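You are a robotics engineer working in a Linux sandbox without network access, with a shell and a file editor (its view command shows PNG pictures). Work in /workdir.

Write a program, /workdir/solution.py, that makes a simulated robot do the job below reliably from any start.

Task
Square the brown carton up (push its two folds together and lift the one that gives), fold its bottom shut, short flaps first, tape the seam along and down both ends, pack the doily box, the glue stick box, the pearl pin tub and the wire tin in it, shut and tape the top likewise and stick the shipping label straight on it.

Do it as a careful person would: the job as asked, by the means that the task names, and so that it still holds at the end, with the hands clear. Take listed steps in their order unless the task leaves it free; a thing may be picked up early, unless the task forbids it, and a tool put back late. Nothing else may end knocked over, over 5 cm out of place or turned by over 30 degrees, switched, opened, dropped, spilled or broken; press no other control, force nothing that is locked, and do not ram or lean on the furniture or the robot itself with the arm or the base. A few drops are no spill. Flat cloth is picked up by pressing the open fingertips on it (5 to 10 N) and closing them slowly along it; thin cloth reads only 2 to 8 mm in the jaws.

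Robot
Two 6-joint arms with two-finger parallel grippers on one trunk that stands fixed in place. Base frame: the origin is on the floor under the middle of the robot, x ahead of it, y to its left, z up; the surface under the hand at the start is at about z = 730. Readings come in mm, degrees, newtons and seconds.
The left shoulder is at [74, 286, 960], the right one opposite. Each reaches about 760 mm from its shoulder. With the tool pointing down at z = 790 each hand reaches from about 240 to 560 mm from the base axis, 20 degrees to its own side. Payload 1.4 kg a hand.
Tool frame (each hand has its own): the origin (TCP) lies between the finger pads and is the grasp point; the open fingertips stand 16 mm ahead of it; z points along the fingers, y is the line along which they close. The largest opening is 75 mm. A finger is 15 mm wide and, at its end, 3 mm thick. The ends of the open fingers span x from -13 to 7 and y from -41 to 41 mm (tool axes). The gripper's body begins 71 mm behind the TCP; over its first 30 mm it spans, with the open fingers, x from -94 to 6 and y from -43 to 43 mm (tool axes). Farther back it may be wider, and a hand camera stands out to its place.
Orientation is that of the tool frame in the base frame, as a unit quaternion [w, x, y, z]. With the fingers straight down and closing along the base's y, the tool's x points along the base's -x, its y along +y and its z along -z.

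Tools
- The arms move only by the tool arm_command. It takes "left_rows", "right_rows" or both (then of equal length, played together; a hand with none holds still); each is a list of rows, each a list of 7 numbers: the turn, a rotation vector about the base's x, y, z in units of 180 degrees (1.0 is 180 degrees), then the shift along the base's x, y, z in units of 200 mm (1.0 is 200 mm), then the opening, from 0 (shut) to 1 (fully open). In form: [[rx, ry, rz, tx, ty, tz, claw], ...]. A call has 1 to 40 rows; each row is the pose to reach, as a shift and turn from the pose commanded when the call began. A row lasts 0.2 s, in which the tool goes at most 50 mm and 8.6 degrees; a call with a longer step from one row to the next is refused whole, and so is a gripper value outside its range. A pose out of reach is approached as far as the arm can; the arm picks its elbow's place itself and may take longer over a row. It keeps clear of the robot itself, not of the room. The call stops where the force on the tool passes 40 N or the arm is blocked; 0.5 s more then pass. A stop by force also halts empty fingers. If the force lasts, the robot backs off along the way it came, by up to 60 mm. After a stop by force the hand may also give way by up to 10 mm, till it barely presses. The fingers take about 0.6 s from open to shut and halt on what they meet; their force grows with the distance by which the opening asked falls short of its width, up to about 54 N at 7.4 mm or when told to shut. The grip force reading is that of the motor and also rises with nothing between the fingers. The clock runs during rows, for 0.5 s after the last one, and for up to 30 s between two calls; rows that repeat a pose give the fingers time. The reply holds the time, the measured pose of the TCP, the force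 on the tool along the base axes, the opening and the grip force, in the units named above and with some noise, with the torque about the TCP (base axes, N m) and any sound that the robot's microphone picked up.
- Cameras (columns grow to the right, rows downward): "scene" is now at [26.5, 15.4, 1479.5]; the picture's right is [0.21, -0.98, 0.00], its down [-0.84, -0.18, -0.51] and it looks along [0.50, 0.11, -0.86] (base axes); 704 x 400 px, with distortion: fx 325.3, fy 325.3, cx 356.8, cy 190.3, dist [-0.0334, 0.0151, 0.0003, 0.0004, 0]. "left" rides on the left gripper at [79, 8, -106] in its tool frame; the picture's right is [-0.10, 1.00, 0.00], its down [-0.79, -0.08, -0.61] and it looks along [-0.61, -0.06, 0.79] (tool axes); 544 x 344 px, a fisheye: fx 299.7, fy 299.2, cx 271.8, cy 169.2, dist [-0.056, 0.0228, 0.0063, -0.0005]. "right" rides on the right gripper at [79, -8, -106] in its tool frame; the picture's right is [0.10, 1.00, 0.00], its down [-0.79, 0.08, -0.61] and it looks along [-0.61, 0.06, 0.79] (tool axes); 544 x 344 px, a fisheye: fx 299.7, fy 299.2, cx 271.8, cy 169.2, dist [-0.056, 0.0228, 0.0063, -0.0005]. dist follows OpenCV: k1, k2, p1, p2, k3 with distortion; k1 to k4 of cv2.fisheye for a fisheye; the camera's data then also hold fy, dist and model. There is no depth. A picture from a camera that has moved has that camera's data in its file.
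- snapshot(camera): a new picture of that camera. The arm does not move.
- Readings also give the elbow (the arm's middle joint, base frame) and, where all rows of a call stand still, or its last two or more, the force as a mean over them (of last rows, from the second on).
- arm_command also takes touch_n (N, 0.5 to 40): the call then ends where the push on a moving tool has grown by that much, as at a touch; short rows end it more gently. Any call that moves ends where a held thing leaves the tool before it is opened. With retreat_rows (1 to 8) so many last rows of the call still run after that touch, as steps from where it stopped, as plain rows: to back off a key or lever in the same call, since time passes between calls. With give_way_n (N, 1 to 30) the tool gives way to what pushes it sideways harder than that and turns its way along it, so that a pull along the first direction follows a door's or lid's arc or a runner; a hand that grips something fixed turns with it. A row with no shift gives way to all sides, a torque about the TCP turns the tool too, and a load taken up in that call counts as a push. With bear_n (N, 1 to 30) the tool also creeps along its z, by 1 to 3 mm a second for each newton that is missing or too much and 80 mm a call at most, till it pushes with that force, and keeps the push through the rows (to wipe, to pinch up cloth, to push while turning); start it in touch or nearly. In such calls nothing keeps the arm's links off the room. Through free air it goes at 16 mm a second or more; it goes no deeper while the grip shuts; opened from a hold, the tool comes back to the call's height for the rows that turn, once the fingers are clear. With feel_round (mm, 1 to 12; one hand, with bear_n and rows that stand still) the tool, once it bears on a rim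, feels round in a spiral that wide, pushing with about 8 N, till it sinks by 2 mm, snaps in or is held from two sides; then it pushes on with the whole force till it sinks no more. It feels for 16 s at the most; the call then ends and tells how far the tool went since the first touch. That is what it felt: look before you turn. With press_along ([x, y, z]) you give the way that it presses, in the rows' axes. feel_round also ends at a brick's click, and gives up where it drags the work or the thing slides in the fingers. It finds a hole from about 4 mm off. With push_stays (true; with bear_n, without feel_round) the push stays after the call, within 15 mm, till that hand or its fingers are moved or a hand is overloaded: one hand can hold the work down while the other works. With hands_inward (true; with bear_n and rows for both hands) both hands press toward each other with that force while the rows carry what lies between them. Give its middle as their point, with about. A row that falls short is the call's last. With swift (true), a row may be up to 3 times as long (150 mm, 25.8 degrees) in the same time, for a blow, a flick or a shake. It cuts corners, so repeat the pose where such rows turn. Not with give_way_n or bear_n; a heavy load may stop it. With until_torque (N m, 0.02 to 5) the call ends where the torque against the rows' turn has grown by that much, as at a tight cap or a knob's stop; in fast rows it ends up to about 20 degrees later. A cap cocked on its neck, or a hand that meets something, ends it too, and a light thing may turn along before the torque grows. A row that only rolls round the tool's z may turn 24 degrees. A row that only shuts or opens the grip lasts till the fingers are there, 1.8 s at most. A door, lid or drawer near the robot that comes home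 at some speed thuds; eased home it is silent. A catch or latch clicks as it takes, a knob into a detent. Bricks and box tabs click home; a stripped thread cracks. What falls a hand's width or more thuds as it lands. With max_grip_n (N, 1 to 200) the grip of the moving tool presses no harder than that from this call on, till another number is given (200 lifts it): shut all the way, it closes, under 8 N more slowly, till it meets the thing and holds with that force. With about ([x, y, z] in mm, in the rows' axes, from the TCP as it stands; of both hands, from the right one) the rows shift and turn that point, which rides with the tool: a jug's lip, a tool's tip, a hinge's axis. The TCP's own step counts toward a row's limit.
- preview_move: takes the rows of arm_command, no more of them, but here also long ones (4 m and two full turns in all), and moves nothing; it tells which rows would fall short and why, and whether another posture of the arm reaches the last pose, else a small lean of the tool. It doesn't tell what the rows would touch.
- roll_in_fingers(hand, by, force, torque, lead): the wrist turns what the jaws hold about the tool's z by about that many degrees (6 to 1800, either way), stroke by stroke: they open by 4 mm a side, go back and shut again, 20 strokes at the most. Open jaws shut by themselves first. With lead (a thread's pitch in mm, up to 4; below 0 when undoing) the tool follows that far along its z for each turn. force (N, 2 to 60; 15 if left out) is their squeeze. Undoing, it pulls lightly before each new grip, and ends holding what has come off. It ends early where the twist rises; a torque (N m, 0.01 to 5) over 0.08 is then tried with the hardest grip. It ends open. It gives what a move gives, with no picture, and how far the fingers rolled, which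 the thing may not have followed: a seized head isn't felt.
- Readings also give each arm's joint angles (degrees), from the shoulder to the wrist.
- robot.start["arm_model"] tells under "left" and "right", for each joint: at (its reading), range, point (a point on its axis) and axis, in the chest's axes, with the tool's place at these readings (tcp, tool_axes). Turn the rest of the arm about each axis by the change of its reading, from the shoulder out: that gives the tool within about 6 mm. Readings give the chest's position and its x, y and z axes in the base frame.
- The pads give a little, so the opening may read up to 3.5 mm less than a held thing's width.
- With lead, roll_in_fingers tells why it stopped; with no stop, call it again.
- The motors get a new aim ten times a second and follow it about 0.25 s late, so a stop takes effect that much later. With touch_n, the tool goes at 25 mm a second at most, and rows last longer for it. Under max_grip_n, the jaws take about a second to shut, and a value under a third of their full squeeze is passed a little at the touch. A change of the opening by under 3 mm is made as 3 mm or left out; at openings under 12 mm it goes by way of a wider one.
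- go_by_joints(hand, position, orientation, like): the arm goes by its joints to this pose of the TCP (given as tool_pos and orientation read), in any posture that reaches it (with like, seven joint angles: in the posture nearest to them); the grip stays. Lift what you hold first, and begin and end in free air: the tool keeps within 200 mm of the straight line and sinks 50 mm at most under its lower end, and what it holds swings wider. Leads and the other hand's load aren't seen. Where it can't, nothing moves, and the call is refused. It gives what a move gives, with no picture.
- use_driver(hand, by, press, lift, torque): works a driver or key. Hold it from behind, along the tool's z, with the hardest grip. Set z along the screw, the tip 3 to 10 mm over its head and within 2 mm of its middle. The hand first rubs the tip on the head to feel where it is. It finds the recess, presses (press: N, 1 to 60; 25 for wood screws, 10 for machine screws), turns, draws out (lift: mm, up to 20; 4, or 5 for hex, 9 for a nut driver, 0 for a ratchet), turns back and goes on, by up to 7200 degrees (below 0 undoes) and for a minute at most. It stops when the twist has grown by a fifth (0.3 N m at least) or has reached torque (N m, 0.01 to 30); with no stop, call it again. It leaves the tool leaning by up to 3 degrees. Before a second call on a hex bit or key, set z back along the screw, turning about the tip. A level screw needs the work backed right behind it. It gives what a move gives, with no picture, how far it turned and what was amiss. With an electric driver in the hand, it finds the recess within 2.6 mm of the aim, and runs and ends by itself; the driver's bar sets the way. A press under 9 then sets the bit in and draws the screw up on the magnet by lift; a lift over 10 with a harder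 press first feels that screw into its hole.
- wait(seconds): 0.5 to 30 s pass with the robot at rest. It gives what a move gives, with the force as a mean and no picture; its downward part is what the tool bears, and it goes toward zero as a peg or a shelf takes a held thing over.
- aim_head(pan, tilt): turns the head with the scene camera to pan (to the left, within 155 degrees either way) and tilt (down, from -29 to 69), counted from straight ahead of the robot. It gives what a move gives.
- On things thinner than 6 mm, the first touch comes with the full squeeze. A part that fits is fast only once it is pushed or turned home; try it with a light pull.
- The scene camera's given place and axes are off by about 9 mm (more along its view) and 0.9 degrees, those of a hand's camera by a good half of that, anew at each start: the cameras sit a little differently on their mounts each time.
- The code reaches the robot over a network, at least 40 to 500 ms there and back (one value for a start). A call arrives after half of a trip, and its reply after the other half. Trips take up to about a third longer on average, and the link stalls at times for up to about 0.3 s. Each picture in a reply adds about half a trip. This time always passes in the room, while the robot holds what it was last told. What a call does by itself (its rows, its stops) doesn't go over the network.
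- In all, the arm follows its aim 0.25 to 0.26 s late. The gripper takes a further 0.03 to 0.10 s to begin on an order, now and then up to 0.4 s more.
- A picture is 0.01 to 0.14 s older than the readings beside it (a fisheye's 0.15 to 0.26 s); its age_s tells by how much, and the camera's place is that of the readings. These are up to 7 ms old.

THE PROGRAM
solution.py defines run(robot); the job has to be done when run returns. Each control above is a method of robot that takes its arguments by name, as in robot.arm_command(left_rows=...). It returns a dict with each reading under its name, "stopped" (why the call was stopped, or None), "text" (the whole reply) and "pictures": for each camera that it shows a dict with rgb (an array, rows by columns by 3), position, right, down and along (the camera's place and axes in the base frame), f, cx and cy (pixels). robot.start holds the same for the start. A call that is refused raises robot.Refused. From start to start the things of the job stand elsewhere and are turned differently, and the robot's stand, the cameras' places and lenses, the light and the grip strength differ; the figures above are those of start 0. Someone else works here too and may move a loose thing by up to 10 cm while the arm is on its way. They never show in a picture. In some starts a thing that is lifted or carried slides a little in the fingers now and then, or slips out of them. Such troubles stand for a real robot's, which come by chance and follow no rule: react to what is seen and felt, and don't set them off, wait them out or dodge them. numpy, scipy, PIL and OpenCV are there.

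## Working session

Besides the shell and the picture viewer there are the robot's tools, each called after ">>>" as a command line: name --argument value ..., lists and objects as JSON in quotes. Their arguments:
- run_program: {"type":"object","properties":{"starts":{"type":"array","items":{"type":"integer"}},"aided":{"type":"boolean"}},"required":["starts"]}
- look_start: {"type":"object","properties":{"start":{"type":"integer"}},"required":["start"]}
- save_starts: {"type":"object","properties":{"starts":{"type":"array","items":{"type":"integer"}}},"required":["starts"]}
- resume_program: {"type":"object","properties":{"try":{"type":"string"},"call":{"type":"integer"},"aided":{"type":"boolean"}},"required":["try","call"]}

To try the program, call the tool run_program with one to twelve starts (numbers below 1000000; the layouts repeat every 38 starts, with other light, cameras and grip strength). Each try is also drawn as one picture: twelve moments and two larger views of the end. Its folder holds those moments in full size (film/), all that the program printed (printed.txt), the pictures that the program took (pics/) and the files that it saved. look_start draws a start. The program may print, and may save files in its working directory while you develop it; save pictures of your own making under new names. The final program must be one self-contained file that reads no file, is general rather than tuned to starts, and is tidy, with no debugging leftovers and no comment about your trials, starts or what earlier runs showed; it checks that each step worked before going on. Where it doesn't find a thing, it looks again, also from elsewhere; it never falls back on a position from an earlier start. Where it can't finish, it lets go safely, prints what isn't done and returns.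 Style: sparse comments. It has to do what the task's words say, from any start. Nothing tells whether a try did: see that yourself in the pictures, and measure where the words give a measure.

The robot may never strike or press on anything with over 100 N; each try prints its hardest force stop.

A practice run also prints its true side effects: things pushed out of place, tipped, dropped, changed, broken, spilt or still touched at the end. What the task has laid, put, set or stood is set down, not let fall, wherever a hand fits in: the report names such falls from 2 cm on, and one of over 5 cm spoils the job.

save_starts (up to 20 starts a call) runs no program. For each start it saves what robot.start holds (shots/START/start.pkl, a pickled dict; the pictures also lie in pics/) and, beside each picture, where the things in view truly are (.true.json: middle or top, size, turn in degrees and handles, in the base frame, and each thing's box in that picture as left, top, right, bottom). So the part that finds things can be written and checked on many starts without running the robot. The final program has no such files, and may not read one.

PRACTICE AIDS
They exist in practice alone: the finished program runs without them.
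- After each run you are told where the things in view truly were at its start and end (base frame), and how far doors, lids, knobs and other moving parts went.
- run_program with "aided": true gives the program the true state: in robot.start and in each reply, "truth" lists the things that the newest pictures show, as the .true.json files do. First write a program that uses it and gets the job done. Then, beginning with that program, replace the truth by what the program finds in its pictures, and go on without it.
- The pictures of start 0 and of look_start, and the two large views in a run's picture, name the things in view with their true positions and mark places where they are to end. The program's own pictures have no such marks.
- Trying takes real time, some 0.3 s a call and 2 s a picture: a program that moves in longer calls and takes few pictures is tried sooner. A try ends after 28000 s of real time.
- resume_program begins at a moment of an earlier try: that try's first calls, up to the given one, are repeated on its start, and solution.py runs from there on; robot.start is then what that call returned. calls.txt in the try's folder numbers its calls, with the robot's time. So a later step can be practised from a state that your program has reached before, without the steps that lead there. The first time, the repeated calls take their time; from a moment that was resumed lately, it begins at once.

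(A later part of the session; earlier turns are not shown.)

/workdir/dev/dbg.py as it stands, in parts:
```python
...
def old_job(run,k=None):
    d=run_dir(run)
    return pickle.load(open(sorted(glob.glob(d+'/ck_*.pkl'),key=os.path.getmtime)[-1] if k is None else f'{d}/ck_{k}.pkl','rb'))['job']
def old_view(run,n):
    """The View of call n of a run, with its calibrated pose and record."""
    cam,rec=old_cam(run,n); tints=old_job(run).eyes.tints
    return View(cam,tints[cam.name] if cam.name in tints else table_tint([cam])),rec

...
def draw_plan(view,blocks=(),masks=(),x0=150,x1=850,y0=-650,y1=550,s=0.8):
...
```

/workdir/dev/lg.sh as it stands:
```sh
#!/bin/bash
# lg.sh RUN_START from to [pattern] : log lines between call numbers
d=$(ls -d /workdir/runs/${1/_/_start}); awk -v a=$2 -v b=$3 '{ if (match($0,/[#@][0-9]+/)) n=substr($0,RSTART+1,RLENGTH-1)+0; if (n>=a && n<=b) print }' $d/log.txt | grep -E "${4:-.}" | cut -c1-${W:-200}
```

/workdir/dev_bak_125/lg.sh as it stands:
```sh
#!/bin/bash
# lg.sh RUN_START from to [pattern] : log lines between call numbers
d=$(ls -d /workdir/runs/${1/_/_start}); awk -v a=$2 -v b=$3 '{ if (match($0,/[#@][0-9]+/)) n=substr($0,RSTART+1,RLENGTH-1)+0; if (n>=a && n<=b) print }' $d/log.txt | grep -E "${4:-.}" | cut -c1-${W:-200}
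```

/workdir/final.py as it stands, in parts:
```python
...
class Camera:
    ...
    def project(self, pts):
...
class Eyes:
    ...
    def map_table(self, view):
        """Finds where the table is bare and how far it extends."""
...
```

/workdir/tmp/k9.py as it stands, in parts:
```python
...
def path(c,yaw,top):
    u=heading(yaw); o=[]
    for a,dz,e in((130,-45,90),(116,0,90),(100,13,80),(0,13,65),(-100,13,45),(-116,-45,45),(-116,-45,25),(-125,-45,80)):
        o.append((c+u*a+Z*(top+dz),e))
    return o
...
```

```bash
cd /workdir/dev; cat dbg.py; cat lights.py | head -40; W=200 ./lg.sh 126_4006 0 400 | tail -30
```

```text
from main import *
import pickle, os, json, glob, sys, time, traceback, inspect
np.set_printoptions(precision=1, suppress=True, linewidth=200)
TRUTH_NAME={UPTURNED_GUN:'teal tape gun',DOILIES:DOILIES,GLUE:GLUE,TUB:TUB,TIN:TIN,GUN:'teal tape gun',LABEL:LABEL,FLAT:'brown carton'}
class Halt(Exception): pass
LOG=[]
def log(*a,show=False):
    line=' '.join(str(x) for x in a); LOG.append(line)
    if show: print(line)
def where():
    f=[x for x in inspect.stack(0) if x.filename.endswith(('job.py','tape.py','pack.py','main.py','eyes.py'))]
    return '<'.join(f'{x.function}:{x.lineno}' for x in f[:2])
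class Spy:
    """Wraps the robot: logs each call, keeps truth."""
    def __init__(s, robot):
        s.r=robot; s.start=robot.start; s.Refused=robot.Refused; s.n=0; s.truth={}; s.fresh=set(); s.time=0; s.peak=0
        s._t(robot.start)
    def _t(s,r):
        if r.get('pictures'): s.fresh={t['name'] for t in r.get('truth',[]) or []}
        for t in r.get('truth',[]) or []: s.truth[t['name']]=t
    def __getattr__(s,name):
        f=getattr(s.r,name)
        def g(**k):
            r=f(**k); s.n+=1; s._t(r); s.time=r.get('time',s.time)
            if r.get('heard'): log(f'  #{s.n} HEARD',r['heard'],where(),show=not set(map(str,np.ravel(r['heard'])))<={'rip','snap'} and 'thud' in str(r['heard']))
            if name=='go_by_joints':
                h=k['hand']; d=np.array(r[h+'_tool_pos'])-s.last[h+'_tool_pos']
                if np.abs(d).max()>4: log(f'  #{s.n} anchor {h} moved {d}',where())
            elif name not in('snapshot','preview_move','aim_head'):
                s.last=r
                hs=[h for h in HANDS if h+'_rows' in k or k.get('hand')==h]
                o={a:b for a,b in k.items() if not a.endswith('_rows') and a not in ('like','position','orientation','hand')}
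                line=f'  #{s.n} {where()} {o if o else ""} '
                for h in hs or HANDS:
                    line+=f"{h[0].upper()} {np.array(r[h+'_tool_pos'])} F{np.array(r[h+'_ft_force'])} o{r[h+'_opening']} "
                known=('left_','right_','chest','head','time','text','truth','pictures','stopped','heard')
                ex={a:b for a,b in r.items() if not a.startswith(known) and 'joints allow' not in a}
                bad=any('out of reach' in a or 'leant' in a for a in r) or bool(r['stopped'] and 'as much as was asked' not in r['stopped'])
                log(line, (r['stopped'] or '').replace('; the commanded pose now lies on the row\'s line, as far along as the tool got',' [line]').replace('the force on the tool changed by as much as was asked','touch'), ex or '',show=bad)
            return r
        return g
def load_cam(path):
    d=json.load(open(path+'.json')); d['rgb']=cv2.imread(path+'.png')[...,::-1]
    return Camera(d,os.path.basename(path).split('_')[1])
def rectify(cam,z,x0,x1,y0,y1,s=2.0,grid=50):
    xs=np.arange(x1,x0,-1/s); ys=np.arange(y1,y0,-1/s)
    P=np.stack([*np.meshgrid(xs,ys,indexing='ij'),np.full((len(xs),len(ys)),z)],-1)
    px=cam.project(P).astype(np.float32)
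    im=cv2.remap(np.ascontiguousarray(cam.rgb[...,::-1]),px[...,0],px[...,1],cv2.INTER_CUBIC)
    if grid:
        ov=im.copy()
        for x in np.arange(math.ceil(x0/grid)*grid,x1,grid):
            r=int((x1-x)*s); cv2.line(ov,(0,r),(im.shape[1],r),(255,255,255),1); cv2.putText(im,str(int(x)),(0,r-2),0,0.4,(0,0,255),1); cv2.putText(ov,str(int(x)),(0,r-2),0,0.4,(0,0,255),1)
        for y in np.arange(math.ceil(y0/grid)*grid,y1,grid):
            c=int((y1-y)*s); cv2.line(ov,(c,0),(c,im.shape[0]),(255,255,255),1); cv2.putText(im,str(int(y)),(c+1,10),0,0.4,(0,0,255),1); cv2.putText(ov,str(int(y)),(c+1,10),0,0.4,(0,0,255),1)
        im=cv2.addWeighted(im,0.6,ov,0.4,0)
    return im
def tile(ims,c):
    H=max(i.shape[0] for i in ims); W=max(i.shape[1] for i in ims); rows=(len(ims)+c-1)//c
    m=np.zeros((rows*H,c*W,3),np.uint8)
    for k,i in enumerate(ims): m[k//c*H:k//c*H+i.shape[0],k%c*W:k%c*W+i.shape[1]]=i
    return m
def carton_state(T):
    o=[]; c=T.get('brown carton')
    if c: o.append(f"c{[round(x) for x in c['centre']]} y{c['yaw']:.0f} t{c['tilt']}")
    for n,t in sorted(T.items()):
        if 'now' in t and abs(t['now'])>1.5 and 'back wall' not in n and 'right wall' not in n: o.append(''.join(w[0] for w in n.split()[2:])+f"={t['now']:.0f}")
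    return ' '.join(o)
def true_carton(T):
    """place as the shapes count it"""
    t=T['brown carton']; skew=T.get('brown carton left wall',{}).get('now',2.0); c=vec(*t['centre'][:2],730); z=t['centre'][2]; yaw=t['yaw']
    if z<745 and t['tilt'] is not None and 'brown carton left top flap' in T and 'brown carton right top flap' in T and skew<20:
        yaw=bearing(np.subtract(T['brown carton right top flap']['centre'],T['brown carton left top flap']['centre']))
    if z<745 or z>865: return c,yaw,skew
    if z<800: return c-heading(yaw+180-skew)*71.75,yaw,180-skew
    return c+heading(yaw+skew)*71.75,yaw,skew
def offline_kin(s=2):
    st=pickle.load(open(f'/workdir/shots/{s}/start.pkl','rb'))
    return {h:Kinematics(st['arm_model'][h],np.array(st['chest position'])) for h in HANDS}
def hand_points(jaws=75):
    g=jaws/2; P=[]
    for s in(-1,1):
        for x,z,t in((7,16,3),(-8,16,3),(-29,-5,10),(-50,-27,16),(-72,-36,19),(-94,-45,23),(-94,-60,23),(7,-60,23),(7,-48,23),(7,-16,13)):
            P+=[(x,s*g,z),(x,s*(g+t),z)]
        P+=[(x,s*43,z) for x in(-94,-44,6) for z in(-60,-82)]
        P+=[(95,s*20,-119),(79,s*20,-103),(79,s*20,-135),(40,0,-117)]
    P+=[(-44+30*math.cos(a),30*math.sin(a),z) for a in np.arange(0,6.2,.785) for z in(-120,-165,-210)]
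    return np.array(P,float)
def plate_clear(p,R,jaws=75):
    P=p+hand_points(jaws)@R.T
    return np.maximum(P[:,0]-160,P[:,2]-862).min()
def arm_spheres(kin,p,R,jaws):
    q,P=kin.solve(p,R)
    if q is None: return None
    _,_,ax,_=kin.forward(q); s,el,j4,w=P; d=unit(w-j4); n=ax[1]; a5=np.cross(d,n)
    L=lambda a,b,k: [a+(b-a)*t for t in np.linspace(0,1,k)]
    o=[(c,33.3) for c in L(w+a5*68+d*5.6,w+d*5.6,3)]+[(c,36) for c in L(j4,el,14)]+[(c,40) for c in L(el,s,10)]+[(el+unit(np.cross(j4-el,n))*25,85)]+[(j4+n*s*12+a5*3.6,43.3) for s in(-1,1)]
    o+=[(c,24) for c in L(w,p+R@vec(-44,0,-100),4)]+[(p+R@vec(a,s*40,-69),5) for a in np.linspace(-87,-3,4) for s in(-1,0,1)]
    o+=[(c,6) for s in(-1,1) for c in L(p+R@vec(0,s*(jaws/2+2),8),p+R@vec(-15,s*(jaws/2+12),-45),3)+[p+R@vec(-50,s*(jaws/2+12),-40),p+R@vec(-84,s*(jaws/2+12),-50)]]
    o+=[(p+R@vec(79,0,-119),16),(p+R@vec(40,0,-117),10),(p+R@vec(-88,0,-100),10)]
    return np.array([a for a,b in o]),np.array([b for a,b in o])
GUN_SPHERES=np.array([(x,-17,0,17) for x in range(-145,-20,20)]+[(36.5+36*math.cos(a),10+36*math.sin(a),z,17) for a in np.arange(0,6.2,.785) for z in(-12,12)]+[(140.5,-49.5,z,13) for z in(-16,16)]+[(105,-30,z,13) for z in(-16,16)])
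def arm_gap(K,left,right,hold=None):
    A=arm_spheres(K['left'],*left);B=arm_spheres(K['right'],*right)
    if A is None or B is None: return -99
    if hold is not None:
        B=np.vstack([B[0],right[0]+(GUN_SPHERES[:,:3]-hold[0])@hold[1]@right[1].T]),np.r_[B[1],GUN_SPHERES[:,3]]
    return (np.linalg.norm(A[0][:,None]-B[0],axis=2)-A[1][:,None]-B[1]).min()

VIEWS={}
def watch(spy):
    """Logs what the eyes find beside the truth."""
    def wrap_(cls,name,after):
        f=getattr(cls,name); f=getattr(f,'plain',f)
        def g(s,*a,**k):
            t=time.process_time()
            try: r=f(s,*a,**k)
            except (Upset,Stuck) as e:
                after(s,a,e,time.process_time()-t); raise
            after(s,a,r,time.process_time()-t); return r
        g.plain=f; setattr(cls,name,g)
    def err(name,at):
        t=spy.truth.get(TRUTH_NAME.get(name))
        if not t: return ''
        c,yaw=(true_carton(spy.truth)[:2] if name==FLAT else (vec(*t['centre']),t['yaw']))
        return f"err {(at[0]-c)[:2]} {0 if name in ROUND else wrap(at[1]-yaw,180):.1f}"+('' if t['name'] in spy.fresh else ' (old)')+(f" TILT {t['tilt']}" if name!=FLAT and (t['tilt'] or 0)>8 and name!=GUN else '')
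    TRACE[:]=[lambda *a: log('  ~',*a,show=a[0]=='label' and a[2]>0.1)]
    play=getattr(Rig.play,'plain',Rig.play)
    def checked(s,tracks,*a,**k):
        at={h:(*s.aim[h],s.jaws[h]) for h in HANDS}; m=99; gap=pl=999; n=len(next(iter(tracks.values())))
        for i in sorted({*range(0,n,2),n-1}):
            for h,t in tracks.items(): at[h]=t[i]; m=min(m,s.kin[h].margin(*t[i][:2])); pl=min(pl,plate_clear(*t[i]))
            if np.linalg.norm(at['left'][0]-at['right'][0])<450: gap=min(gap,arm_gap(s.kin,at['left'],at['right'],spy.job.hold))
        if m<3 or gap<8 or pl<8: log(f'  ? #{spy.n+1} {where()} margin {m:.0f} gap {gap:.0f} plate {pl:.0f}')
        return play(s,tracks,*a,**k)
    checked.plain=play; Rig.play=checked
    def snap(s,a,cam,dt): VIEWS[spy.n]=dict(name=cam.name,p=cam.p,R=cam.R,truth={k:v for k,v in spy.truth.items() if k in spy.fresh},where=where(),hands={h:(*s.pose(h),s.opening(h)) for h in HANDS})
    wrap_(Rig,'snap',snap)
    wrap_(View,'locate',lambda s,a,r,dt: log(f'@{spy.n} locate {a[0]} worth {r[0]:.2f} {r[1]}',err(a[0],place(r[1])),f'{dt:.1f}s'))
    wrap_(Eyes,'confirm',lambda s,a,r,dt: log(f'@{spy.n} confirm {a[1]}',r if isinstance(r,Exception) else '',err(a[1],s.places[a[1]])))
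    def carton_(s,a,r,dt):
        o=''
        if 'brown carton' in spy.truth:
            c,yaw,sk=true_carton(spy.truth); o=f'err {(r[0]-c)[:2]} {wrap(r[1]-yaw,180):.1f} {r[2]-sk:.1f} | '+carton_state(spy.truth)
        log(f'@{spy.n} carton {r[0][:2]} {r[1]:.1f} skew {r[2]:.1f} {r[3]} agree {r[4]:.2f}',o,f'{dt:.1f}s')
    wrap_(Eyes,'carton',carton_)
    wrap_(Eyes,'expect',lambda s,a,r,dt: log(f'@{spy.n} expect',r if isinstance(r,Exception) else r-vec(*a[1][:2],a[2]),carton_state(spy.truth)))
    wrap_(Eyes,'solve',lambda s,a,r,dt: log(f'@{spy.n} solve',r if isinstance(r,Exception) else f'{r[1]:.2f} {r[0]}',f'{dt:.1f}s'))
    for cls,name in ((Taper,'taped'),(Packer,'packed'),(Labeller,'label_seen'),(Taper,'parking'),(Dragger,'drag_plan'),(Packer,'spot'),(Job,'squaring_place')):
        if hasattr(cls,name): wrap_(cls,name,lambda s,a,r,dt,name=name: log(f'@{spy.n} {name}',np.round(r,2).tolist() if name in('taped','label_seen') and not isinstance(r,Exception) else r,f'{dt:.1f}s',show=name in('taped','label_seen')))
    for cls in (Upset,Stuck):
        def init(s,*a,cls=cls): Exception.__init__(s,*a); log(f'!! #{spy.n} {cls.__name__}',*[str(x)[:110] for x in a],where(),show=True)
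        cls.__init__=init
def state_line(spy):
    T=spy.truth; o=carton_state(T)
    if 'brown carton' in T:
        c,yaw,_=true_carton(T); u,v=axes(yaw)
        for n in (*SIZE,LABEL):
            t=T.get(n)
            if t and np.linalg.norm(t['centre'][:2]-c[:2])<110: d=t['centre']-c; o+=f" | {n.split()[0]} {d@u:.0f},{d@v:.0f},{d[2]:.0f} y{wrap(t['yaw']-yaw,180):.0f} t{t['tilt']}"
    return o
def save(job,spy,name):
    rig=job.rig; keep=rig.robot,rig.state; rig.robot=None; rig.state={k:v for k,v in rig.state.items() if k!='pictures'}
    pickle.dump(dict(job=job,n=spy.n,truth=spy.truth),open(f'ck_{name}.pkl','wb')); rig.robot,rig.state=keep
def begin(robot,ck=None):
    spy=Spy(robot); watch(spy)
    if not ck: spy.job=Job(Rig(spy)); return spy,spy.job
    run,name=ck.split('/')
    d=pickle.load(open(run_dir(run)+f'/ck_{name}.pkl','rb'))
    job=spy.job=d['job']; fresh=Job(Rig.__new__(Rig)); job.__dict__={**fresh.__dict__,**job.__dict__}; job.eyes.__dict__={**fresh.eyes.__dict__,**job.eyes.__dict__}; job.rig.robot=spy; job.home=job.rig.home; job.rig.heard=''
    if 'left_tool_pos' in robot.start: job.rig.state=robot.start
    spy.n=d['n']; spy.truth={**d['truth'],**spy.truth}
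    return spy,job
def finish():
    open('log.txt','w').write('\n'.join(LOG)+'\n'); pickle.dump(VIEWS,open('views.pkl','wb')); LOG.clear(); VIEWS.clear()
def debug_run(robot,ck=None,last=99,brief=False,upset=0,before=None):
    spy,job=begin(robot,ck); first=int(ck.split('/')[1]) if ck else 0
    try:
        if before: before(job)
        if upset:
            rig=job.rig; spy.n=upset
            for h in HANDS: rig.aim[h],rig.order[h],rig.jaws[h]=rig.pose(h),rig.reading(h),rig.opening(h)
            job.withdraw()
        for k,(name,*step) in enumerate(job.steps()):
            if k<first: continue
            save(job,spy,k)
            log(f'== {k} {name} call {spy.n} t{spy.time:.0f} |',state_line(spy),show=not brief)
            if k>last: break
            job.attempt(*step)
        else: log('== done call',spy.n,f't{spy.time:.0f}',state_line(spy),show=True)
    except Stuck: log('STUCK in',k,name,state_line(spy),show=True)
    except Exception: log(traceback.format_exc()[-1500:],show=True)
    finally: finish()
def run_dir(run): return sorted(glob.glob(f'/workdir/runs/{run}_*' if '_' not in run else f'/workdir/runs/{run.replace("_","_start")}'))[-1]
def old_cam(run,n):
    d=run_dir(run); V=pickle.load(open(d+'/views.pkl','rb')); rec=V[n]
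    files=sorted((f for f in glob.glob(f"{d}/pics/*.png") if not os.path.basename(f).startswith('000')),key=lambda f:int(os.path.basename(f).split('_')[0]))
    cam=load_cam(files[len(files)-len(V)+list(V).index(n)][:-4]); cam.p,cam.R=rec['p'],rec['R']; assert cam.name==rec['name']
    return cam,rec
def old_job(run,k=None):
    d=run_dir(run)
    return pickle.load(open(sorted(glob.glob(d+'/ck_*.pkl'),key=os.path.getmtime)[-1] if k is None else f'{d}/ck_{k}.pkl','rb'))['job']
def old_view(run,n):
    """The View of call n of a run, with its calibrated pose and record."""
    cam,rec=old_cam(run,n); tints=old_job(run).eyes.tints
    return View(cam,tints[cam.name] if cam.name in tints else table_tint([cam])),rec

class DryRobot:
    """Follows each command perfectly."""
    Refused=Halt
class DryRig(Rig):
    def __init__(s,start=2,verbose=1):
        s.kin=offline_kin(start); s.aim=dict(HOME); s.jaws={h:75. for h in HANDS}; s.verbose=verbose; s.worst=[99,999,999]; s.state={}; s.robot=None; s.heard=''; s.job=None
    def pose(s,h): return s.aim[h]
    def force(s,h): return Z*0
    def opening(s,h): return s.jaws[h]
    def wait(s,t): pass
    def home(s,*hands):
        for h in hands or HANDS: s.follow({h:[s.eased(h,s.aim[h][0]+Z*max(0,1000-s.aim[h][0][2]),s.aim[h][1]),HOME[h]]})
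    def play(s,tracks,**o):
        m={h:99 for h in tracks}; gap=999; pl=999
        for i in range(len(next(iter(tracks.values())))):
            for h,t in tracks.items():
                s.aim[h],s.jaws[h]=t[i][:2],t[i][2]; m[h]=min(m[h],s.kin[h].margin(*t[i][:2])); pl=min(pl,plate_clear(*t[i]))
            gap=min(gap,arm_gap(s.kin,*[(*s.aim[h],s.jaws[h]) for h in HANDS],s.job.hold))
        s.worst=[min(s.worst[0],*m.values()),min(s.worst[1],gap),min(s.worst[2],pl)]
        if s.verbose and (s.verbose>1 or min(m.values())<8 or gap<25 or pl<15):
            print('  ',where(),{h[0]:round(v) for h,v in m.items()},'gap',round(gap),'plate',round(pl))
class DryEyes(Eyes):
    def expect(s,*a,**k): pass
    def confirm(s,h,name,trust=0): return s.places[name]
def dry(start=2,verbose=1,press=False):
    rig=DryRig(start,verbose); job=Job(rig); job.eyes=DryEyes(rig); rig.job=job; job.bear=lambda h,f: 0.0
    if not press: job.press=lambda h,p,R,*a: (p,R)
    return job

def spy_gun(pictures=True):
    """After each stroke with the gun: its true pose in the carton's frame."""
    follow=getattr(Rig.follow,'plain',Rig.follow)
    def f(s,paths,*a,**k):
        r=follow(s,paths,*a,**k); spy=s.robot; w=where()
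        if w.startswith(('draw','tape:')) and 'right' in paths and spy.job.hold:
            cam=s.snap('scene'); T=spy.truth; g=T['teal tape gun']; c,yaw,_=true_carton(T); u,v=axes(yaw)
            top=c+Z*((TALL if T['brown carton']['centre'][2]>820 else LOW)+BOARD/2)
            d=vec(*g['handles'][0])-g['centre']; t=math.degrees(math.atan2(-d@u,d[2]))+math.degrees(math.atan2(17,94))*-1
            x=-tilted(Z,-u,t); y=cross(-v,x); at=g['centre']+x*ROLLER[0]+y*ROLLER[1]-top
            p,R=s.pose('right'); G=R@spy.job.hold[1].T; est=p+G@(ROLLER-spy.job.hold[0])-top
            log(f'  g#{spy.n} {w} true {vec(at@u,at@v,at[2])} tilt {t:.0f} side {math.degrees(math.asin(unit(d)@v)):.0f} | est {vec(est@u,est@v,est[2])} tilt {math.degrees(math.atan2(G[:,0]@u,-G[2,0])):.0f} | F{s.force("right")@np.column_stack([u,v,Z])} ',show=True)
        return r
    f.plain=follow; Rig.follow=f

def draw_plan(view,blocks=(),masks=(),x0=150,x1=850,y0=-650,y1=550,s=0.8):
    im=rectify(view.cam,TABLE,x0,x1,y0,y1,s,100)
    P=lambda p: np.column_stack([(y1-p[:,1])*s,(x1-p[:,0])*s]).astype(np.int32)
    for mask,col in masks:
        for c in cv2.findContours(mask.astype(np.uint8),cv2.RETR_LIST,cv2.CHAIN_APPROX_NONE)[0]: cv2.polylines(im,[P(GRID[c[:,0,1],c[:,0,0]])],True,col,1)
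    for B,col in blocks:
        for c in cv2.findContours((gaps(GRID,B)<0).astype(np.uint8),cv2.RETR_LIST,cv2.CHAIN_APPROX_NONE)[0]: cv2.polylines(im,[P(GRID[c[:,0,1],c[:,0,0]])],True,col,1)
    return im
"""lights.py [starts] : how each thing is found in the start's head picture"""
from dbg import *
def start_cam(s,name='scene'):
    d=f'/workdir/shots/{s}/pics/000_{name}'
    T=json.load(open(d+'.true.json')); T=T if isinstance(T,list) else T.get('things',T)
    return load_cam(d),{t['name']:t for t in T}
def all_starts(): return sorted(int(s) for s in os.listdir('/workdir/shots') if s.isdigit())
def table_px(cam):
    P=np.array([(x,y,730) for x in range(260,640,20) for y in range(-380,340,20)],float); px=np.rint(cam.project(P)).astype(int)
    ok=(px>=0).all(1)&(px<cam.rgb.shape[1::-1]).all(1); return cam.rgb[px[ok,1],px[ok,0]].astype(float)
def one(s):
    cam,T=start_cam(s); eyes=Eyes(None); eyes.tints['scene']=table_tint([cam]); view=View(cam,eyes.tints['scene']); eyes.map_table(view)
    o={}
    for name in (FLAT,GUN,LABEL,*SIZE):
        t=T.get(TRUTH_NAME[name])
        if not t: o[name]=(9,0); continue
        w,x=view.locate(name,eyes.on_table)
        c=true_carton(T)[0] if name==FLAT else vec(*t['centre'])
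        o[name]=(w,np.linalg.norm(x[:2]-c[:2]))
    a=table_px(cam)
    return s,view.level,(a.max(1)>=253).mean(),(a.min(1)>=250).mean(),eyes.tints['scene'],o
if __name__=='__main__':
    from multiprocessing import Pool
    S=[int(a) for a in sys.argv[1:]] or all_starts()
    R=Pool(2).map(one,S); bad=0
    for s,l,sat,wh,tint,o in R:
        weak=[f'{n.split()[0]} {w:.2f}/{e:.0f}' for n,(w,e) in o.items() if w<LEAST_WORTH.get(n,0.62)+0.1 or e>45]
        bad+=any(w<LEAST_WORTH.get(n,0.62) or e>45 for n,(w,e) in o.items())
        if weak or sat>0.3 or len(S)<12: print(s,f'level {l:.0f} sat {sat:.2f} white {wh:.2f} tint {tint[0]:.2f} {tint[1]:.2f}',' | '.join(weak))
    print('bad',bad,'of',len(R),'levels',np.percentile([r[1] for r in R],[0,5,25,50,75,95,100]))
@66 locate tape gun worth 0.86 [ 509.4 -412.7   16.6] err [2.4 1.3] -0.4 0.2s
@66 locate upturned tape gun worth 0.11 [ 610.9 -172.4   -9.6] err [103.9 241.6] -26.6 0.1s
@66 locate shipping label worth 0.88 [ 316.  -441.9 -170.2] err [-168.  -740.9] -73.2 0.2s
@66 locate doily box worth 0.98 [279.3 211.  -43.9] err [-0.7  1. ] -0.9 0.1s
@66 locate glue stick box worth 0.00 [0. 0. 0.] err [-380. -414.] -90.0 0.0s
@67 locate glue stick box worth 0.00 [0. 0. 0.] err [-380. -414.] -90.0 0.0s
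@69 locate glue stick box worth 0.00 [0. 0. 0.] err [-380. -414.] -90.0 0.0s
@71 locate glue stick box worth 0.00 [0. 0. 0.] err [-380. -414.] -90.0 0.0s
  #72 find:110<survey:101  L [226.6 328.  987.2] F[2.1 0.3 0.7] o75.0   
  #73 view:36<find:111 {'seconds': 0.5} L [226.8 327.6 986.9] F[-1.   0.3 -0.3] o75.0 R [ 269.9 -440.7 1001. ] F[ 0.3 -0.2  1.1] o75.0   
@74 locate glue stick box worth 0.00 [0. 0. 0.] err [-380. -414.] -90.0 0.0s
  #75 find:110<survey:101  L [257.4  59.6 986.6] F[-2.3  1.9 -0.9] o75.0   
  #76 view:36<find:111 {'seconds': 0.5} L [257.5  58.8 986.3] F[-1.2  1.6 -0.8] o75.0 R [ 269.9 -440.7 1001. ] F[ 0.   0.2 -0.2] o75.0   
@77 locate glue stick box worth 0.00 [0. 0. 0.] err [-380. -414.] -90.0 0.0s
  #78 find:110<survey:101  L [395.1 196.1 984.8] F[1.9 0.2 1.3] o75.0   
  #79 view:36<find:111 {'seconds': 0.5} L [395.3 196.5 984.7] F[-0.8  0.1  0.5] o75.0 R [ 269.9 -440.7 1001. ] F[-0.1  0.2  0.6] o75.0   
@80 locate glue stick box worth 0.00 [0. 0. 0.] err [-380. -414.] -90.0 0.0s
  #81 find:113<survey:101  L [ 278.5  407.2 1004.9] F[0.5 0.6 0.8] o75.0   
  #83 find:110<survey:101  R [ 228.5 -332.7  980.7] F[ 0.2 -0.8  0.7] o75.0   
  #84 view:36<find:111 {'seconds': 0.5} L [ 277.6  408.6 1004. ] F[-0.7 -0.8 -0.7] o75.0 R [ 228.4 -332.6  980.6] F[-0.2 -0.3 -0.5] o75.0   
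@85 locate glue stick box worth 0.00 [0. 0. 0.] err [-380. -414.] -90.0 0.0s
  #86 find:110<survey:101  R [255.7 -51.3 985. ] F[-1.3 -0.8 -0.3] o75.0   
  #87 view:36<find:111 {'seconds': 0.5} L [ 277.6  408.7 1004. ] F[-0.4 -0.3 -0.5] o75.0 R [255.8 -51.2 985.1] F[-0.8 -1.5 -1.4] o75.0   
@88 locate glue stick box worth 0.00 [0. 0. 0.] err [-380. -414.] -90.0 0.0s
  #89 find:110<survey:101  R [ 399.7 -196.3  986.6] F[-3.7 -0.8 -0.8] o75.0   
  #90 view:36<find:111 {'seconds': 0.5} L [ 277.7  408.7 1004. ] F[-0.1 -1.2 -0.9] o75.0 R [ 400.  -196.4  986.7] F[-1.  -0.1 -1.4] o75.0   
@91 locate glue stick box worth 0.00 [0. 0. 0.] err [-380. -414.] -90.0 0.0s
  #92 find:113<survey:101  R [ 267.5 -447.2 1002.1] F[ 0.8 -0.6 -0.8] o75.0   
!! #93 Stuck the glue stick box can't be found find:116<survey:101
STUCK in 0 finding the things c[391, -15, 732] y-64 t0 lw=2
```

```bash
cd /workdir/dev; cat core.py
```

```text
import math
import re
from contextlib import suppress
from functools import partial
from itertools import product
import numpy as np
import cv2
from scipy.spatial.transform import Rotation as Rot

TABLE = 730.0
X, Y, Z = np.eye(3)
HANDS = ('left', 'right')
STIFFNESS = np.array([270.0, 310, 270, 15.5, 12.2, 9.3])  # N m per radian
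FLEX = np.array([0, 0.12, 0.05, 0.5, 0.75, 1.0])  # degrees per N m that the motors don't read
LEAST_BEND = 12.0  # of the elbow
WORKPLACE = np.array([380.0, -50, TABLE])


TRACE = []  # dev


def trace(*a):  # dev
    TRACE and TRACE[0](*a)  # dev


class Upset(Exception):
    """A step went otherwise than planned and may be tried again."""


class Short(Upset):
    """An arm didn't reach a pose."""


class Stuck(Exception):
    """The job can't go on."""


def vec(*a):
    return np.array(a, float)


def unit(v):
    return np.asarray(v, float) / np.linalg.norm(v)


def cross(a, b):
    return vec(a[1] * b[2] - a[2] * b[1], a[2] * b[0] - a[0] * b[2], a[0] * b[1] - a[1] * b[0])


def turn(axis, deg):
    return spin(unit(axis) * deg)


def rotvec(R):
    return Rot.from_matrix(R).as_rotvec()


def angle(R):
    return math.degrees(np.linalg.norm(rotvec(R)))


def spin(degrees):
    return cv2.Rodrigues(np.radians(degrees))[0]


def heading(deg):
    return vec(math.cos(math.radians(deg)), math.sin(math.radians(deg)), 0)


def bearing(v):
    return math.degrees(math.atan2(v[1], v[0]))


def wrap(deg, period=360.0):
    return (deg + period / 2) % period - period / 2


def frame(z, y):
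    """Tool axes with the fingers along z, closing as nearly as possible along y."""
    z = unit(z)
    y = unit(y - z * np.dot(y, z))
    return np.column_stack([cross(y, z), y, z])


def down(yaw=0.0, pitch=0.0, roll=0.0):
    """Fingers down, swung forward by pitch and to the left by roll, the whole turned by yaw."""
    return turn(Z, yaw) @ turn(Y, -pitch) @ turn(X, roll) @ np.diag([-1.0, 1.0, -1.0])


HOME = {'left': (vec(280, 410, 1000), down(0, 15)), 'right': (vec(270, -440, 1000), down(0, 15))}


class Kinematics:
    """Closed-form joint angles of one arm, with the lengths taken from the robot's arm model."""

    def __init__(self, model, chest):
        pt = np.array(model['point']) + chest
        ax = np.array(model['axis'])
        tool = np.array(model['tool_axes'])
        self.sign = np.sign(ax[0][2])
        self.base = vec(pt[0][0], pt[0][1], pt[1][2])
        self.lead = np.linalg.norm((pt[1] - self.base)[:2])
        self.upper = np.linalg.norm(pt[3] - pt[1])
        self.fore = np.linalg.norm(pt[4] - pt[3])
        wrist = pt[6] + ax[6] * np.dot(pt[5] - pt[6], ax[6])
        self.link = np.linalg.norm(wrist - pt[4])
        self.wrist = tool @ (wrist - np.array(model['tcp']) - chest)
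        used = [0, 1, 3, 4, 5, 6]
        self.range = np.array(model['range'])[used]
        self.zero = np.zeros(6)
        self.zero = np.array(model['at'])[used] - self.solve(np.array(model['tcp']) + chest, tool.T)[0]
        self.stretched = self.zero[2] + LEAST_BEND
        self.range[2, 0] = self.stretched - 5
        self.error = np.zeros(12)  # joint offsets, then shift and turn of the arm's base
        self.load = 0.0, np.zeros(3)  # weight in the hand, and its place in the tool's frame

    def solve(self, p, R):
        """Joint angles and the places of shoulder, elbow, wrist pitch and wrist yaw; None if out of reach."""
        w = p + R @ self.wrist
        e = unit((w - self.base) * [1, 1, 0])
        n = cross(Z, e)
        z = R[:, 2]
        d = unit(z - n * np.dot(z, n))
        j4 = w - self.link * d
        s = self.base + self.lead * e
        r, h = np.dot(j4 - s, e), j4[2] - s[2]
        span = math.hypot(r, h)
        if not abs(self.upper - self.fore) + 1 < span < self.upper + self.fore:
            return None, None
        up = math.atan2(h, r) + math.acos((self.upper ** 2 + span ** 2 - self.fore ** 2) / (2 * self.upper * span))
        elbow = s + self.upper * (math.cos(up) * e + math.sin(up) * Z)
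        fore = math.atan2(j4[2] - elbow[2], np.dot(j4 - elbow, e))
        dip = math.atan2(d[2], np.dot(d, e))
        a5 = cross(d, n)
        q = np.degrees([self.sign * math.atan2(e[1], e[0]), -up, up - fore, fore - dip,
                        -self.sign * math.asin(np.dot(z, n)),
                        -self.sign * math.atan2(np.dot(a5, R[:, 1]), np.dot(a5, R[:, 0]))])
        return wrap(q + self.zero), np.array([s, elbow, j4, w])

    def forward(self, q):
        """Tool pose at these joint angles, with each joint's axis and a point on it."""
        q = q - self.zero
        e = heading(self.sign * q[0])
        n = cross(Z, e)
        s = self.base + self.lead * e
        elbow = s + self.upper * turn(n, q[1]) @ e
        j4 = elbow + self.fore * turn(n, q[1] + q[2]) @ e
        d = turn(n, q[1] + q[2] + q[3]) @ e
        w = j4 + self.link * d
        a5 = cross(d, n)
        z = turn(a5, -self.sign * q[4]) @ d
        x = turn(z, self.sign * q[5]) @ a5
        R = np.column_stack([x, cross(z, x), z])
        axes = np.array([self.sign * Z, n, n, n, -self.sign * a5, self.sign * z])
        return w - R @ self.wrist, R, axes, np.array([self.base, s, elbow, j4, w, w])

    def levers(self, q, at):
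        """Motion of a point on the tool for each joint's turn (mm per radian)."""
        _, _, axes, points = self.forward(q)
        return np.cross(axes, at - points)

    def torque(self, q, weight, at):
        p, R = self.forward(q)[:2]
        return self.levers(q, p + R @ at) @ Z * -weight / 1000

    def droop(self, q):
        return FLEX * (self.torque(q, 8.0, vec(-25, 0, -95)) + self.torque(q, *self.load))

    def true(self, p, R, error=None):
        """Where the tool is when the motors read this pose."""
        error = self.error if error is None else error
        q = self.solve(p, R)[0]
        if q is not None:
            p, R = self.forward(q + self.droop(q) + error[:6])[:2]
        T = spin(error[9:])
        return WORKPLACE + T @ (p - WORKPLACE) + error[6:9], T @ R

    def read(self, p, R):
        """What the motors have to be told for the tool to come to this pose."""
        T = spin(self.error[9:]).T
        p, R = WORKPLACE + T @ (p - WORKPLACE - self.error[6:9]), T @ R
        q = self.solve(p, R)[0]
        if q is None:
            return p, R
        q = q - self.error[:6]
        return self.forward(q - self.droop(q) - np.degrees(self.torque(q, *self.load) / STIFFNESS))[:2]

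    def within(self, p, R):
        """The place, drawn back if it lies a little beyond the stretched arm."""
        out = unit((p - self.base) * [1, 1, 0])
        for back in range(20):
            q = self.solve(*self.read(p - out * back, R))[0]
            if q is not None and q[2] > self.stretched:
                return p - out * back
        return p

    def command(self, p, R):
        """What to tell the motors for a pose; the tool is turned as far as the wrist's stops need it."""
        p, R = self.read(self.within(p, R), R)
        for _ in range(8):
            q = self.solve(p, R)[0]
            if q is None:
                raise Short('out of reach')
            allowed = np.r_[q[:3], np.clip(q[3:], self.range[3:, 0] + 1.5, self.range[3:, 1] - 1.5)]
            if np.abs(allowed - q).max() < 0.5:
                break
            R = self.forward(allowed)[1]
        return p, R

    def between(self, a, b, t):
        """A pose on the way from a to b; a wide turn takes the way of the joints, which keeps it off their stops."""
        p, R = blend(a, b, t)
        if angle(b[1] @ a[1].T) > 90:
            first, last = self.solve(*a[:2])[0], self.solve(*b[:2])[0]
            if first is not None and last is not None:
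                R = self.forward(first + (last - first) * t)[1]
        return p, R

    def pressing(self, p, R, force, at=None):
        """The pose to command so that the soft joints push with this force while the tool is at (p, R)."""
        q = self.solve(p, R)[0]
        if q is None:
            return p, R
        torque = self.levers(q, p if at is None else at) @ force / 1000
        return self.forward(q + np.degrees(torque / STIFFNESS) + FLEX * torque)[:2]

    def margin(self, p, R):
        """Degrees left to the nearest joint stop (negative: not reachable)."""
        q = self.solve(*self.read(p, R))[0]
        if q is None:
            return -99.0
        return float(np.minimum(q - self.range[:, 0], self.range[:, 1] - q).min())


class Camera:
    """A picture with its lens and its pose (columns of R: right, down, along)."""

    def __init__(self, pic, name=None):
        self.name = name
        self.rgb = np.asarray(pic['rgb'])
        self.p = np.array(pic['position'], float)
        self.R = Rot.from_matrix(np.column_stack([pic['right'], pic['down'], pic['along']])).as_matrix()
        self.given = self.p, self.R
        self.K = np.array([[pic['f'], 0, pic['cx']], [0, pic.get('fy', pic['f']), pic['cy']], [0, 0, 1.0]])
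        self.dist = np.array(pic.get('dist', np.zeros(5)), float)
        self.fisheye = pic.get('model') == 'fisheye'

    def project(self, pts):
        pts = np.asarray(pts, float)
        c = (pts.reshape(-1, 3) - self.p) @ self.R
        k = self.dist
        if self.fisheye:
            r = np.hypot(c[:, 0], c[:, 1]) + 1e-9
            t = np.minimum(np.arctan2(r, c[:, 2]), 1.5)
            xy = c[:, :2] * (t * np.polyval([k[3], k[2], k[1], k[0], 1], t * t) / r)[:, None]
        else:
            x, y = (c[:, :2] / np.maximum(c[:, 2:], 1.0)).T
            s = x * x + y * y
            g = 1 + k[0] * s + k[1] * s * s + k[4] * s ** 3
            xy = np.column_stack([x * g + 2 * k[2] * x * y + k[3] * (s + 2 * x * x),
                                  y * g + k[2] * (s + 2 * y * y) + 2 * k[3] * x * y])
        return (xy * self.K.diagonal()[:2] + self.K[:2, 2]).reshape(pts.shape[:-1] + (2,))

    def rays(self, px):
        px = np.asarray(px, float)
        if self.fisheye:
            xy = (px.reshape(-1, 2) - self.K[:2, 2]) / self.K.diagonal()[:2]
            r = np.linalg.norm(xy, axis=1) + 1e-9
            t = r.copy()
            for _ in range(12):
                t = r / np.polyval([*self.dist[3::-1], 1], t * t)
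            d = np.column_stack([xy * (np.sin(t) / r)[:, None], np.cos(t)])
        else:
            xy = cv2.undistortPoints(px.reshape(-1, 1, 2), self.K, self.dist).reshape(-1, 2)
            d = np.column_stack([xy, np.ones(len(xy))])
            d /= np.linalg.norm(d, axis=1)[:, None]
        return (d @ self.R.T).reshape(px.shape[:-1] + (3,))

    def on_plane(self, px, z):
        d = self.rays(px)
        return self.p + d * ((z - self.p[2]) / d[..., 2])[..., None]


def blend(a, b, t):
    return a[0] + (b[0] - a[0]) * t, Rot.from_rotvec(rotvec(b[1] @ a[1].T) * t).as_matrix() @ a[1]


def nearest(path, p, R):
    """The pose on a path that is closest to the given one."""
    poses = [blend(a, b, t) for a, b in zip(path, path[1:]) for t in np.linspace(0, 1, 21)]
    return min(poses, key=lambda q: np.sum((q[0] - p) ** 2) + angle(q[1] @ R.T) ** 2)


class Rig:
    """Both arms, driven by absolute poses (p, R) with the opening in mm."""

    def __init__(self, robot):
        self.robot = robot
        self.state = robot.start
        chest = np.array(robot.start['chest position'])
        self.kin = {h: Kinematics(robot.start['arm_model'][h], chest) for h in HANDS}
        self.order = {h: self.reading(h) for h in HANDS}
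        self.aim = {h: self.pose(h) for h in HANDS}
        self.jaws = {h: 75.0 if self.opening(h) > 70 else self.opening(h) for h in HANDS}
        self.lens_error = {name: np.zeros(6) for name in ('scene', *HANDS)}
        self.heard = ''
        self.mount = {}
        for h in HANDS:
            cam, (p, R) = Camera(robot.start['pictures'][h], h), self.reading(h)
            self.mount[h] = R.T @ (cam.p - p), R.T @ cam.R

    def reading(self, h):
        w, x, y, z = self.state[h + '_orientation']
        return np.array(self.state[h + '_tool_pos']), Rot.from_quat([x, y, z, w]).as_matrix()

    def pose(self, h):
        return self.kin[h].true(*self.reading(h))

    def opening(self, h):
        return self.state[h + '_opening']

    def force(self, h):
        return np.array(self.state.get(h + '_mean force', self.state[h + '_ft_force']))

    def snap(self, name):
        if name in HANDS:
            self.wait(0.5)
        cam = Camera(self.robot.snapshot(camera=name)['pictures'][name], name)
        cam.p, cam.R = self.viewpoint(cam, self.lens_error[name])
        return cam

    def viewpoint(self, cam, lens_error, arm_error=None):
        """Where a picture was truly taken from."""
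        p, R = cam.given
        if cam.name in HANDS:
            at, turned = self.mount[cam.name]
            p, R = self.kin[cam.name].true(p - R @ turned.T @ at, R @ turned.T, arm_error)
            p, R = p + R @ at, R @ turned
        return p + R @ lens_error[:3], R @ spin(lens_error[3:])

    def wait(self, seconds):
        self.state = self.robot.wait(seconds=seconds)

    def play(self, tracks, carrying=False, **options):
        """tracks: hand -> one (p, R, opening) a row. Returns whether it ended at a touch that was asked for."""
        count = len(next(iter(tracks.values())))
        first = stops = 0
        while first < count:
            rows, orders = {}, {}
            for h, track in tracks.items():
                p0, R0 = last = self.order[h]
                orders[h] = []
                for p, R, jaws in track[first:first + 40]:
                    goal = self.kin[h].command(p, R)
                    size = max(np.linalg.norm(goal[0] - last[0]) / 49.5, angle(goal[1] @ last[1].T) / 8.5)
                    last = blend(last, goal, 1 / size) if size > 1 else goal
                    orders[h].append((*last, jaws))
                rows[h + '_rows'] = [[*map(float, rotvec(R @ R0.T) / math.pi), *map(float, (p - p0) / 200),
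                                      float(np.clip(jaws / 75, 0, 1))] for p, R, jaws in orders[h]]
            lead = {h: self.order[h][0] - self.reading(h)[0] for h in tracks}
            self.state = self.robot.arm_command(**rows, **options)
            self.heard += str(self.state.get('heard', ''))
            short = [text for key, text in self.state.items() if 'out of reach' in key]
            why = self.state['stopped'] or ' '.join(short)
            touched = 'as much as was asked' in why
            row = re.search(r'row (\d+)', why)
            played = min(int(row[1]), 40) if row else 40
            for h, track in tracks.items():
                done = [(*self.aim[h], self.jaws[h])] + track[first:first + played]
                told = [self.order[h]] + orders[h][:played]
                self.aim[h], self.jaws[h], self.order[h] = done[-1][:2], done[-1][2], told[-1][:2]
                if self.state['stopped']:
                    self.aim[h], self.order[h] = nearest(done[-4:], *self.pose(h)), nearest(told[-4:], *self.reading(h))
                    aside = self.reading(h)[0] - self.order[h][0]
                    gave_way = np.clip(aside - np.clip(aside, -7, 7), -10, 10)
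                    self.aim[h], self.order[h] = ((p + gave_way, R) for p, R in (self.aim[h], self.order[h]))
                elif short:
                    self.aim[h], self.order[h] = (nearest(way[-2:], p + lead[h], R)
                                                  for way, (p, R) in ((done, self.pose(h)), (told, self.reading(h))))
            for h in HANDS:
                if 'now the measured one' in why and (h in tracks or h + ' hand' in why):
                    self.aim[h], self.order[h] = self.pose(h), self.reading(h)
            if touched:
                return True
            miss = re.search(r'short by ([\d.]+) mm', why)
            if not why:
                first += 40
            elif stops < 6 and (float(miss[1]) < 10 if miss else 'held thing left' in why and not carrying):
                rest = {h: track[min(first + played, count) - (not miss):] for h, track in tracks.items()}
                if not all(rest.values()):
                    break
                onward = self.rows_to({h: track[:1] for h, track in rest.items()}, 20.0, 6.0)
                tracks = {h: onward[h] + rest[h][1:] for h in rest}
                first, count, stops = 0, len(next(iter(tracks.values()))), stops + 1
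            else:
                raise (Short if short else Upset)(why)
        return False

    def rows_to(self, paths, step, spin):
        tracks = {h: [] for h in paths}
        last = {h: (*self.aim[h], self.jaws[h]) for h in paths}
        for points in zip(*paths.values()):
            goal = {h: (np.array(w[0], float), w[1], w[2] if len(w) > 2 else last[h][2]) for h, w in zip(paths, points)}
            n = 1
            for h in paths:
                halfway = self.kin[h].between(last[h], goal[h], 0.5)[1]
                turned = angle(halfway @ last[h][1].T) + angle(goal[h][1] @ halfway.T)
                n = max(n, math.ceil(max(np.linalg.norm(goal[h][0] - last[h][0]) / step, turned / spin) - 1e-6))
            for h in paths:
                tracks[h] += [(*self.kin[h].between(last[h], goal[h], k / n), last[h][2] + (goal[h][2] - last[h][2]) * k / n)
                              for k in range(1, n + 1)]
            last = goal
        return tracks

    def follow(self, paths, step=30.0, spin=7.0, **options):
        """paths: hand -> waypoints (p, R[, opening]); the hands pass their waypoints together."""
        return self.play(self.rows_to(paths, step, spin), **options)

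    def move(self, h, p=None, R=None, jaws=None, **options):
        goal = (self.aim[h][0] if p is None else p, self.aim[h][1] if R is None else R,
                self.jaws[h] if jaws is None else jaws)
        return self.follow({h: [goal]}, **options)

    def feel(self, h, path, force, near, step=5.0):
        """Follows a path till the tool touches. Friction can feign a touch, so one not near the end has to repeat itself."""
        for _ in range(4):
            was = self.pose(h)[0]
            touched = self.follow({h: path}, step=step, touch_n=force)
            at = self.pose(h)[0]
            if not touched or at[2] - path[-1][0][2] < near or np.linalg.norm(at - was) < 2.5:
                break
            path = path[-1:]
        return touched

    def eased(self, h, p, R, margin=14):
        """The pose, with the fingers swung away from the shoulder as far as the joints need it."""
        kin = self.kin[h]
        out = unit((p - kin.base) * [1, 1, 0])
        for back in range(0, 200, 15):
            at = p - out * back
            best = max((turn(cross(out, Z), deg) @ R for deg in range(0, 46, 5)), key=lambda R: min(kin.margin(at, R), margin))
            if kin.margin(at, best) > 2:
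                return at, best
        return p, R

    def rise(self, h, height, aside=(0, 0, 0), **options):
        """Straight up at first, then eased."""
        p, R = self.aim[h]
        return self.follow({h: [(p + Z * min(height, 30), R), self.eased(h, p + Z * height + aside, R)]}, **options)

    def home(self, *hands):
        """Brings the hands out of the way, and pins their commanded poses there, which stops have left uncertain."""
        away = [h for h in hands or HANDS if np.linalg.norm(self.aim[h][0] - HOME[h][0]) > 5]
        if away:
            self.follow({h: [self.eased(h, p + Z * max(0, 1000 - p[2]), R), HOME[h]] for h in away for p, R in [self.aim[h]]},
                        step=45, spin=8)
        for h in away:
            p, R = self.order[h]
            with suppress(self.robot.Refused):
                self.state = self.robot.go_by_joints(hand=h, position=p.tolist(), like=self.state[h + '_joint angles'],
                                                     orientation=np.roll(Rot.from_matrix(R).as_quat(), 1).tolist())

    def shift(self, h, by, **options):
        return self.move(h, self.aim[h][0] + by, **options)

    def lag(self, h):
        """What to add to a goal so that the joints' friction leaves the tool on it."""
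        return np.clip(self.aim[h][0] - self.pose(h)[0], -10, 10) * 0.7

    def settle(self, h, p, **options):
        """Makes up for what the joints' friction has left of the way to p."""
        miss = np.clip(p - self.pose(h)[0], -9, 9)
        if np.abs(miss).max() > 2:
            self.shift(h, miss * 0.9, **options)

    def grip(self, h, jaws, force=200):
        return self.play({h: [(*self.aim[h], jaws)] * 2}, max_grip_n=force)
```

```bash
cd /workdir/dev; cat > /tmp/t1.py <<'E'
import sys; sys.path.insert(0,'/workdir/dev')
from dbg import *
view,rec=old_view('126_4006',66)
eyes=Eyes(None); eyes.map_table(view)
a=draw_plan(view,[],[(eyes.extent,(0,0,255)),(eyes.bare,(0,255,0))],x0=100,x1=900,y0=-700,y1=630,s=0.8)
soft=cv2.blur(view.tint,(3,3))
b=np.clip((soft[...,0]-soft[...,1])*500+128,0,255).astype(np.uint8)
m=view.table.astype(np.uint8)*255
cv2.imwrite('/workdir/tmp/a.png',np.vstack([cv2.resize(np.hstack([view.cam.rgb[...,::-1],cv2.cvtColor(m,cv2.COLOR_GRAY2BGR)]),(a.shape[1],int(a.shape[1]*400/1408))),a]))
print(view.level,old_job('126_4006').eyes.tints)
for y in range(-400,420,60):
    px=np.rint(view.cam.project(vec(250,y,730))).astype(int); px2=np.rint(view.cam.project(vec(600,y,730))).astype(int)
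    print(y,soft[px[1],px[0]].round(2).tolist(),view.light[px[1],px[0]].round(),soft[px2[1],px2[0]].round(2).tolist(),view.light[px2[1],px2[0]].round())
E
python3 /tmp/t1.py; cat vision.py | head -30
```

```text
186.6666717529297 {}
-400 [0.3700000047683716, -0.4000000059604645] 94.0 [-0.6100000143051147, -0.10000000149011612] 134.0
-340 [0.3400000035762787, -0.3700000047683716] 101.0 [-0.009999999776482582, 0.019999999552965164] 181.0
-280 [0.23999999463558197, -0.27000001072883606] 135.0 [-0.009999999776482582, 0.009999999776482582] 192.0
-220 [0.25, -0.20999999344348907] 89.0 [0.0, -0.0] 186.0
-160 [0.009999999776482582, -0.0] 218.0 [0.20000000298023224, -0.25] 171.0
-100 [0.019999999552965164, -0.009999999776482582] 207.0 [0.019999999552965164, -0.019999999552965164] 191.0
-40 [0.019999999552965164, -0.019999999552965164] 214.0 [0.029999999329447746, -0.029999999329447746] 182.0
20 [0.25, -0.2800000011920929] 132.0 [0.019999999552965164, -0.03999999910593033] 185.0
80 [0.029999999329447746, -0.029999999329447746] 216.0 [0.03999999910593033, -0.05000000074505806] 180.0
140 [0.05999999865889549, -0.05000000074505806] 211.0 [0.03999999910593033, -0.07000000029802322] 183.0
200 [0.28999999165534973, -0.019999999552965164] 130.0 [0.05000000074505806, -0.07000000029802322] 180.0
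260 [0.1599999964237213, -0.07000000029802322] 153.0 [0.11999999731779099, -0.11999999731779099] 87.0
320 [0.03999999910593033, -0.03999999910593033] 136.0 [0.10999999940395355, -0.09000000357627869] 212.0
380 [0.03999999910593033, -0.05000000074505806] 153.0 [0.15000000596046448, -0.12999999523162842] 98.0
from room import *


def carton(centre, R, skew=90.0, upper=(0, 0, 0, 0), lower=(0, 0, 0, 0)):
    """The panels as (middle, half sides). R: length, width, tube axis; flaps: left, right, near, far."""
    u, v, w = R.T
    side = tilted(u, v, skew)
    out = tilted(u, v, skew - 90)
    walls = ((-u * LENGTH / 2, -out, side, WIDTH, SHORT_HEIGHT), (u * LENGTH / 2, out, side, WIDTH, SHORT_HEIGHT),
             (-side * WIDTH / 2, -v, u, LENGTH, HEIGHT), (side * WIDTH / 2, v, u, LENGTH, HEIGHT))
    panels = []
    for k, (at, normal, along, length, height) in enumerate(walls):
        middle = centre + at + normal * BOARD / 2
        panels.append([middle, along * (length / 2 + 0.7), w * (height / 2 + 2.5), normal * BOARD / 2])
        for end, angles in ((w, upper), (-w, lower)):
            d = tilted(end, -normal, angles[k])
            panels.append([middle + end * height / 2 + d * (FLAP + 2.5) / 2, along * (length / 2 - 2.8),
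                           d * (FLAP - 2.5) / 2, tilted(normal, end, angles[k]) * BOARD / 2])
    return np.array(panels)


def lying(c, yaw, skew):
    """The tube on its front wall, whose middle is at c."""
    u, v = axes(yaw)
    return carton(c + Z * BOARD + tilted(u, Z, skew) * WIDTH / 2, np.column_stack([u, Z, -v]), skew)


def upright(c, yaw, skew, level, flaps):
    """The carton with its upper hinges at this level."""
    lower = [0 if level == TALL else 90] * 4
```

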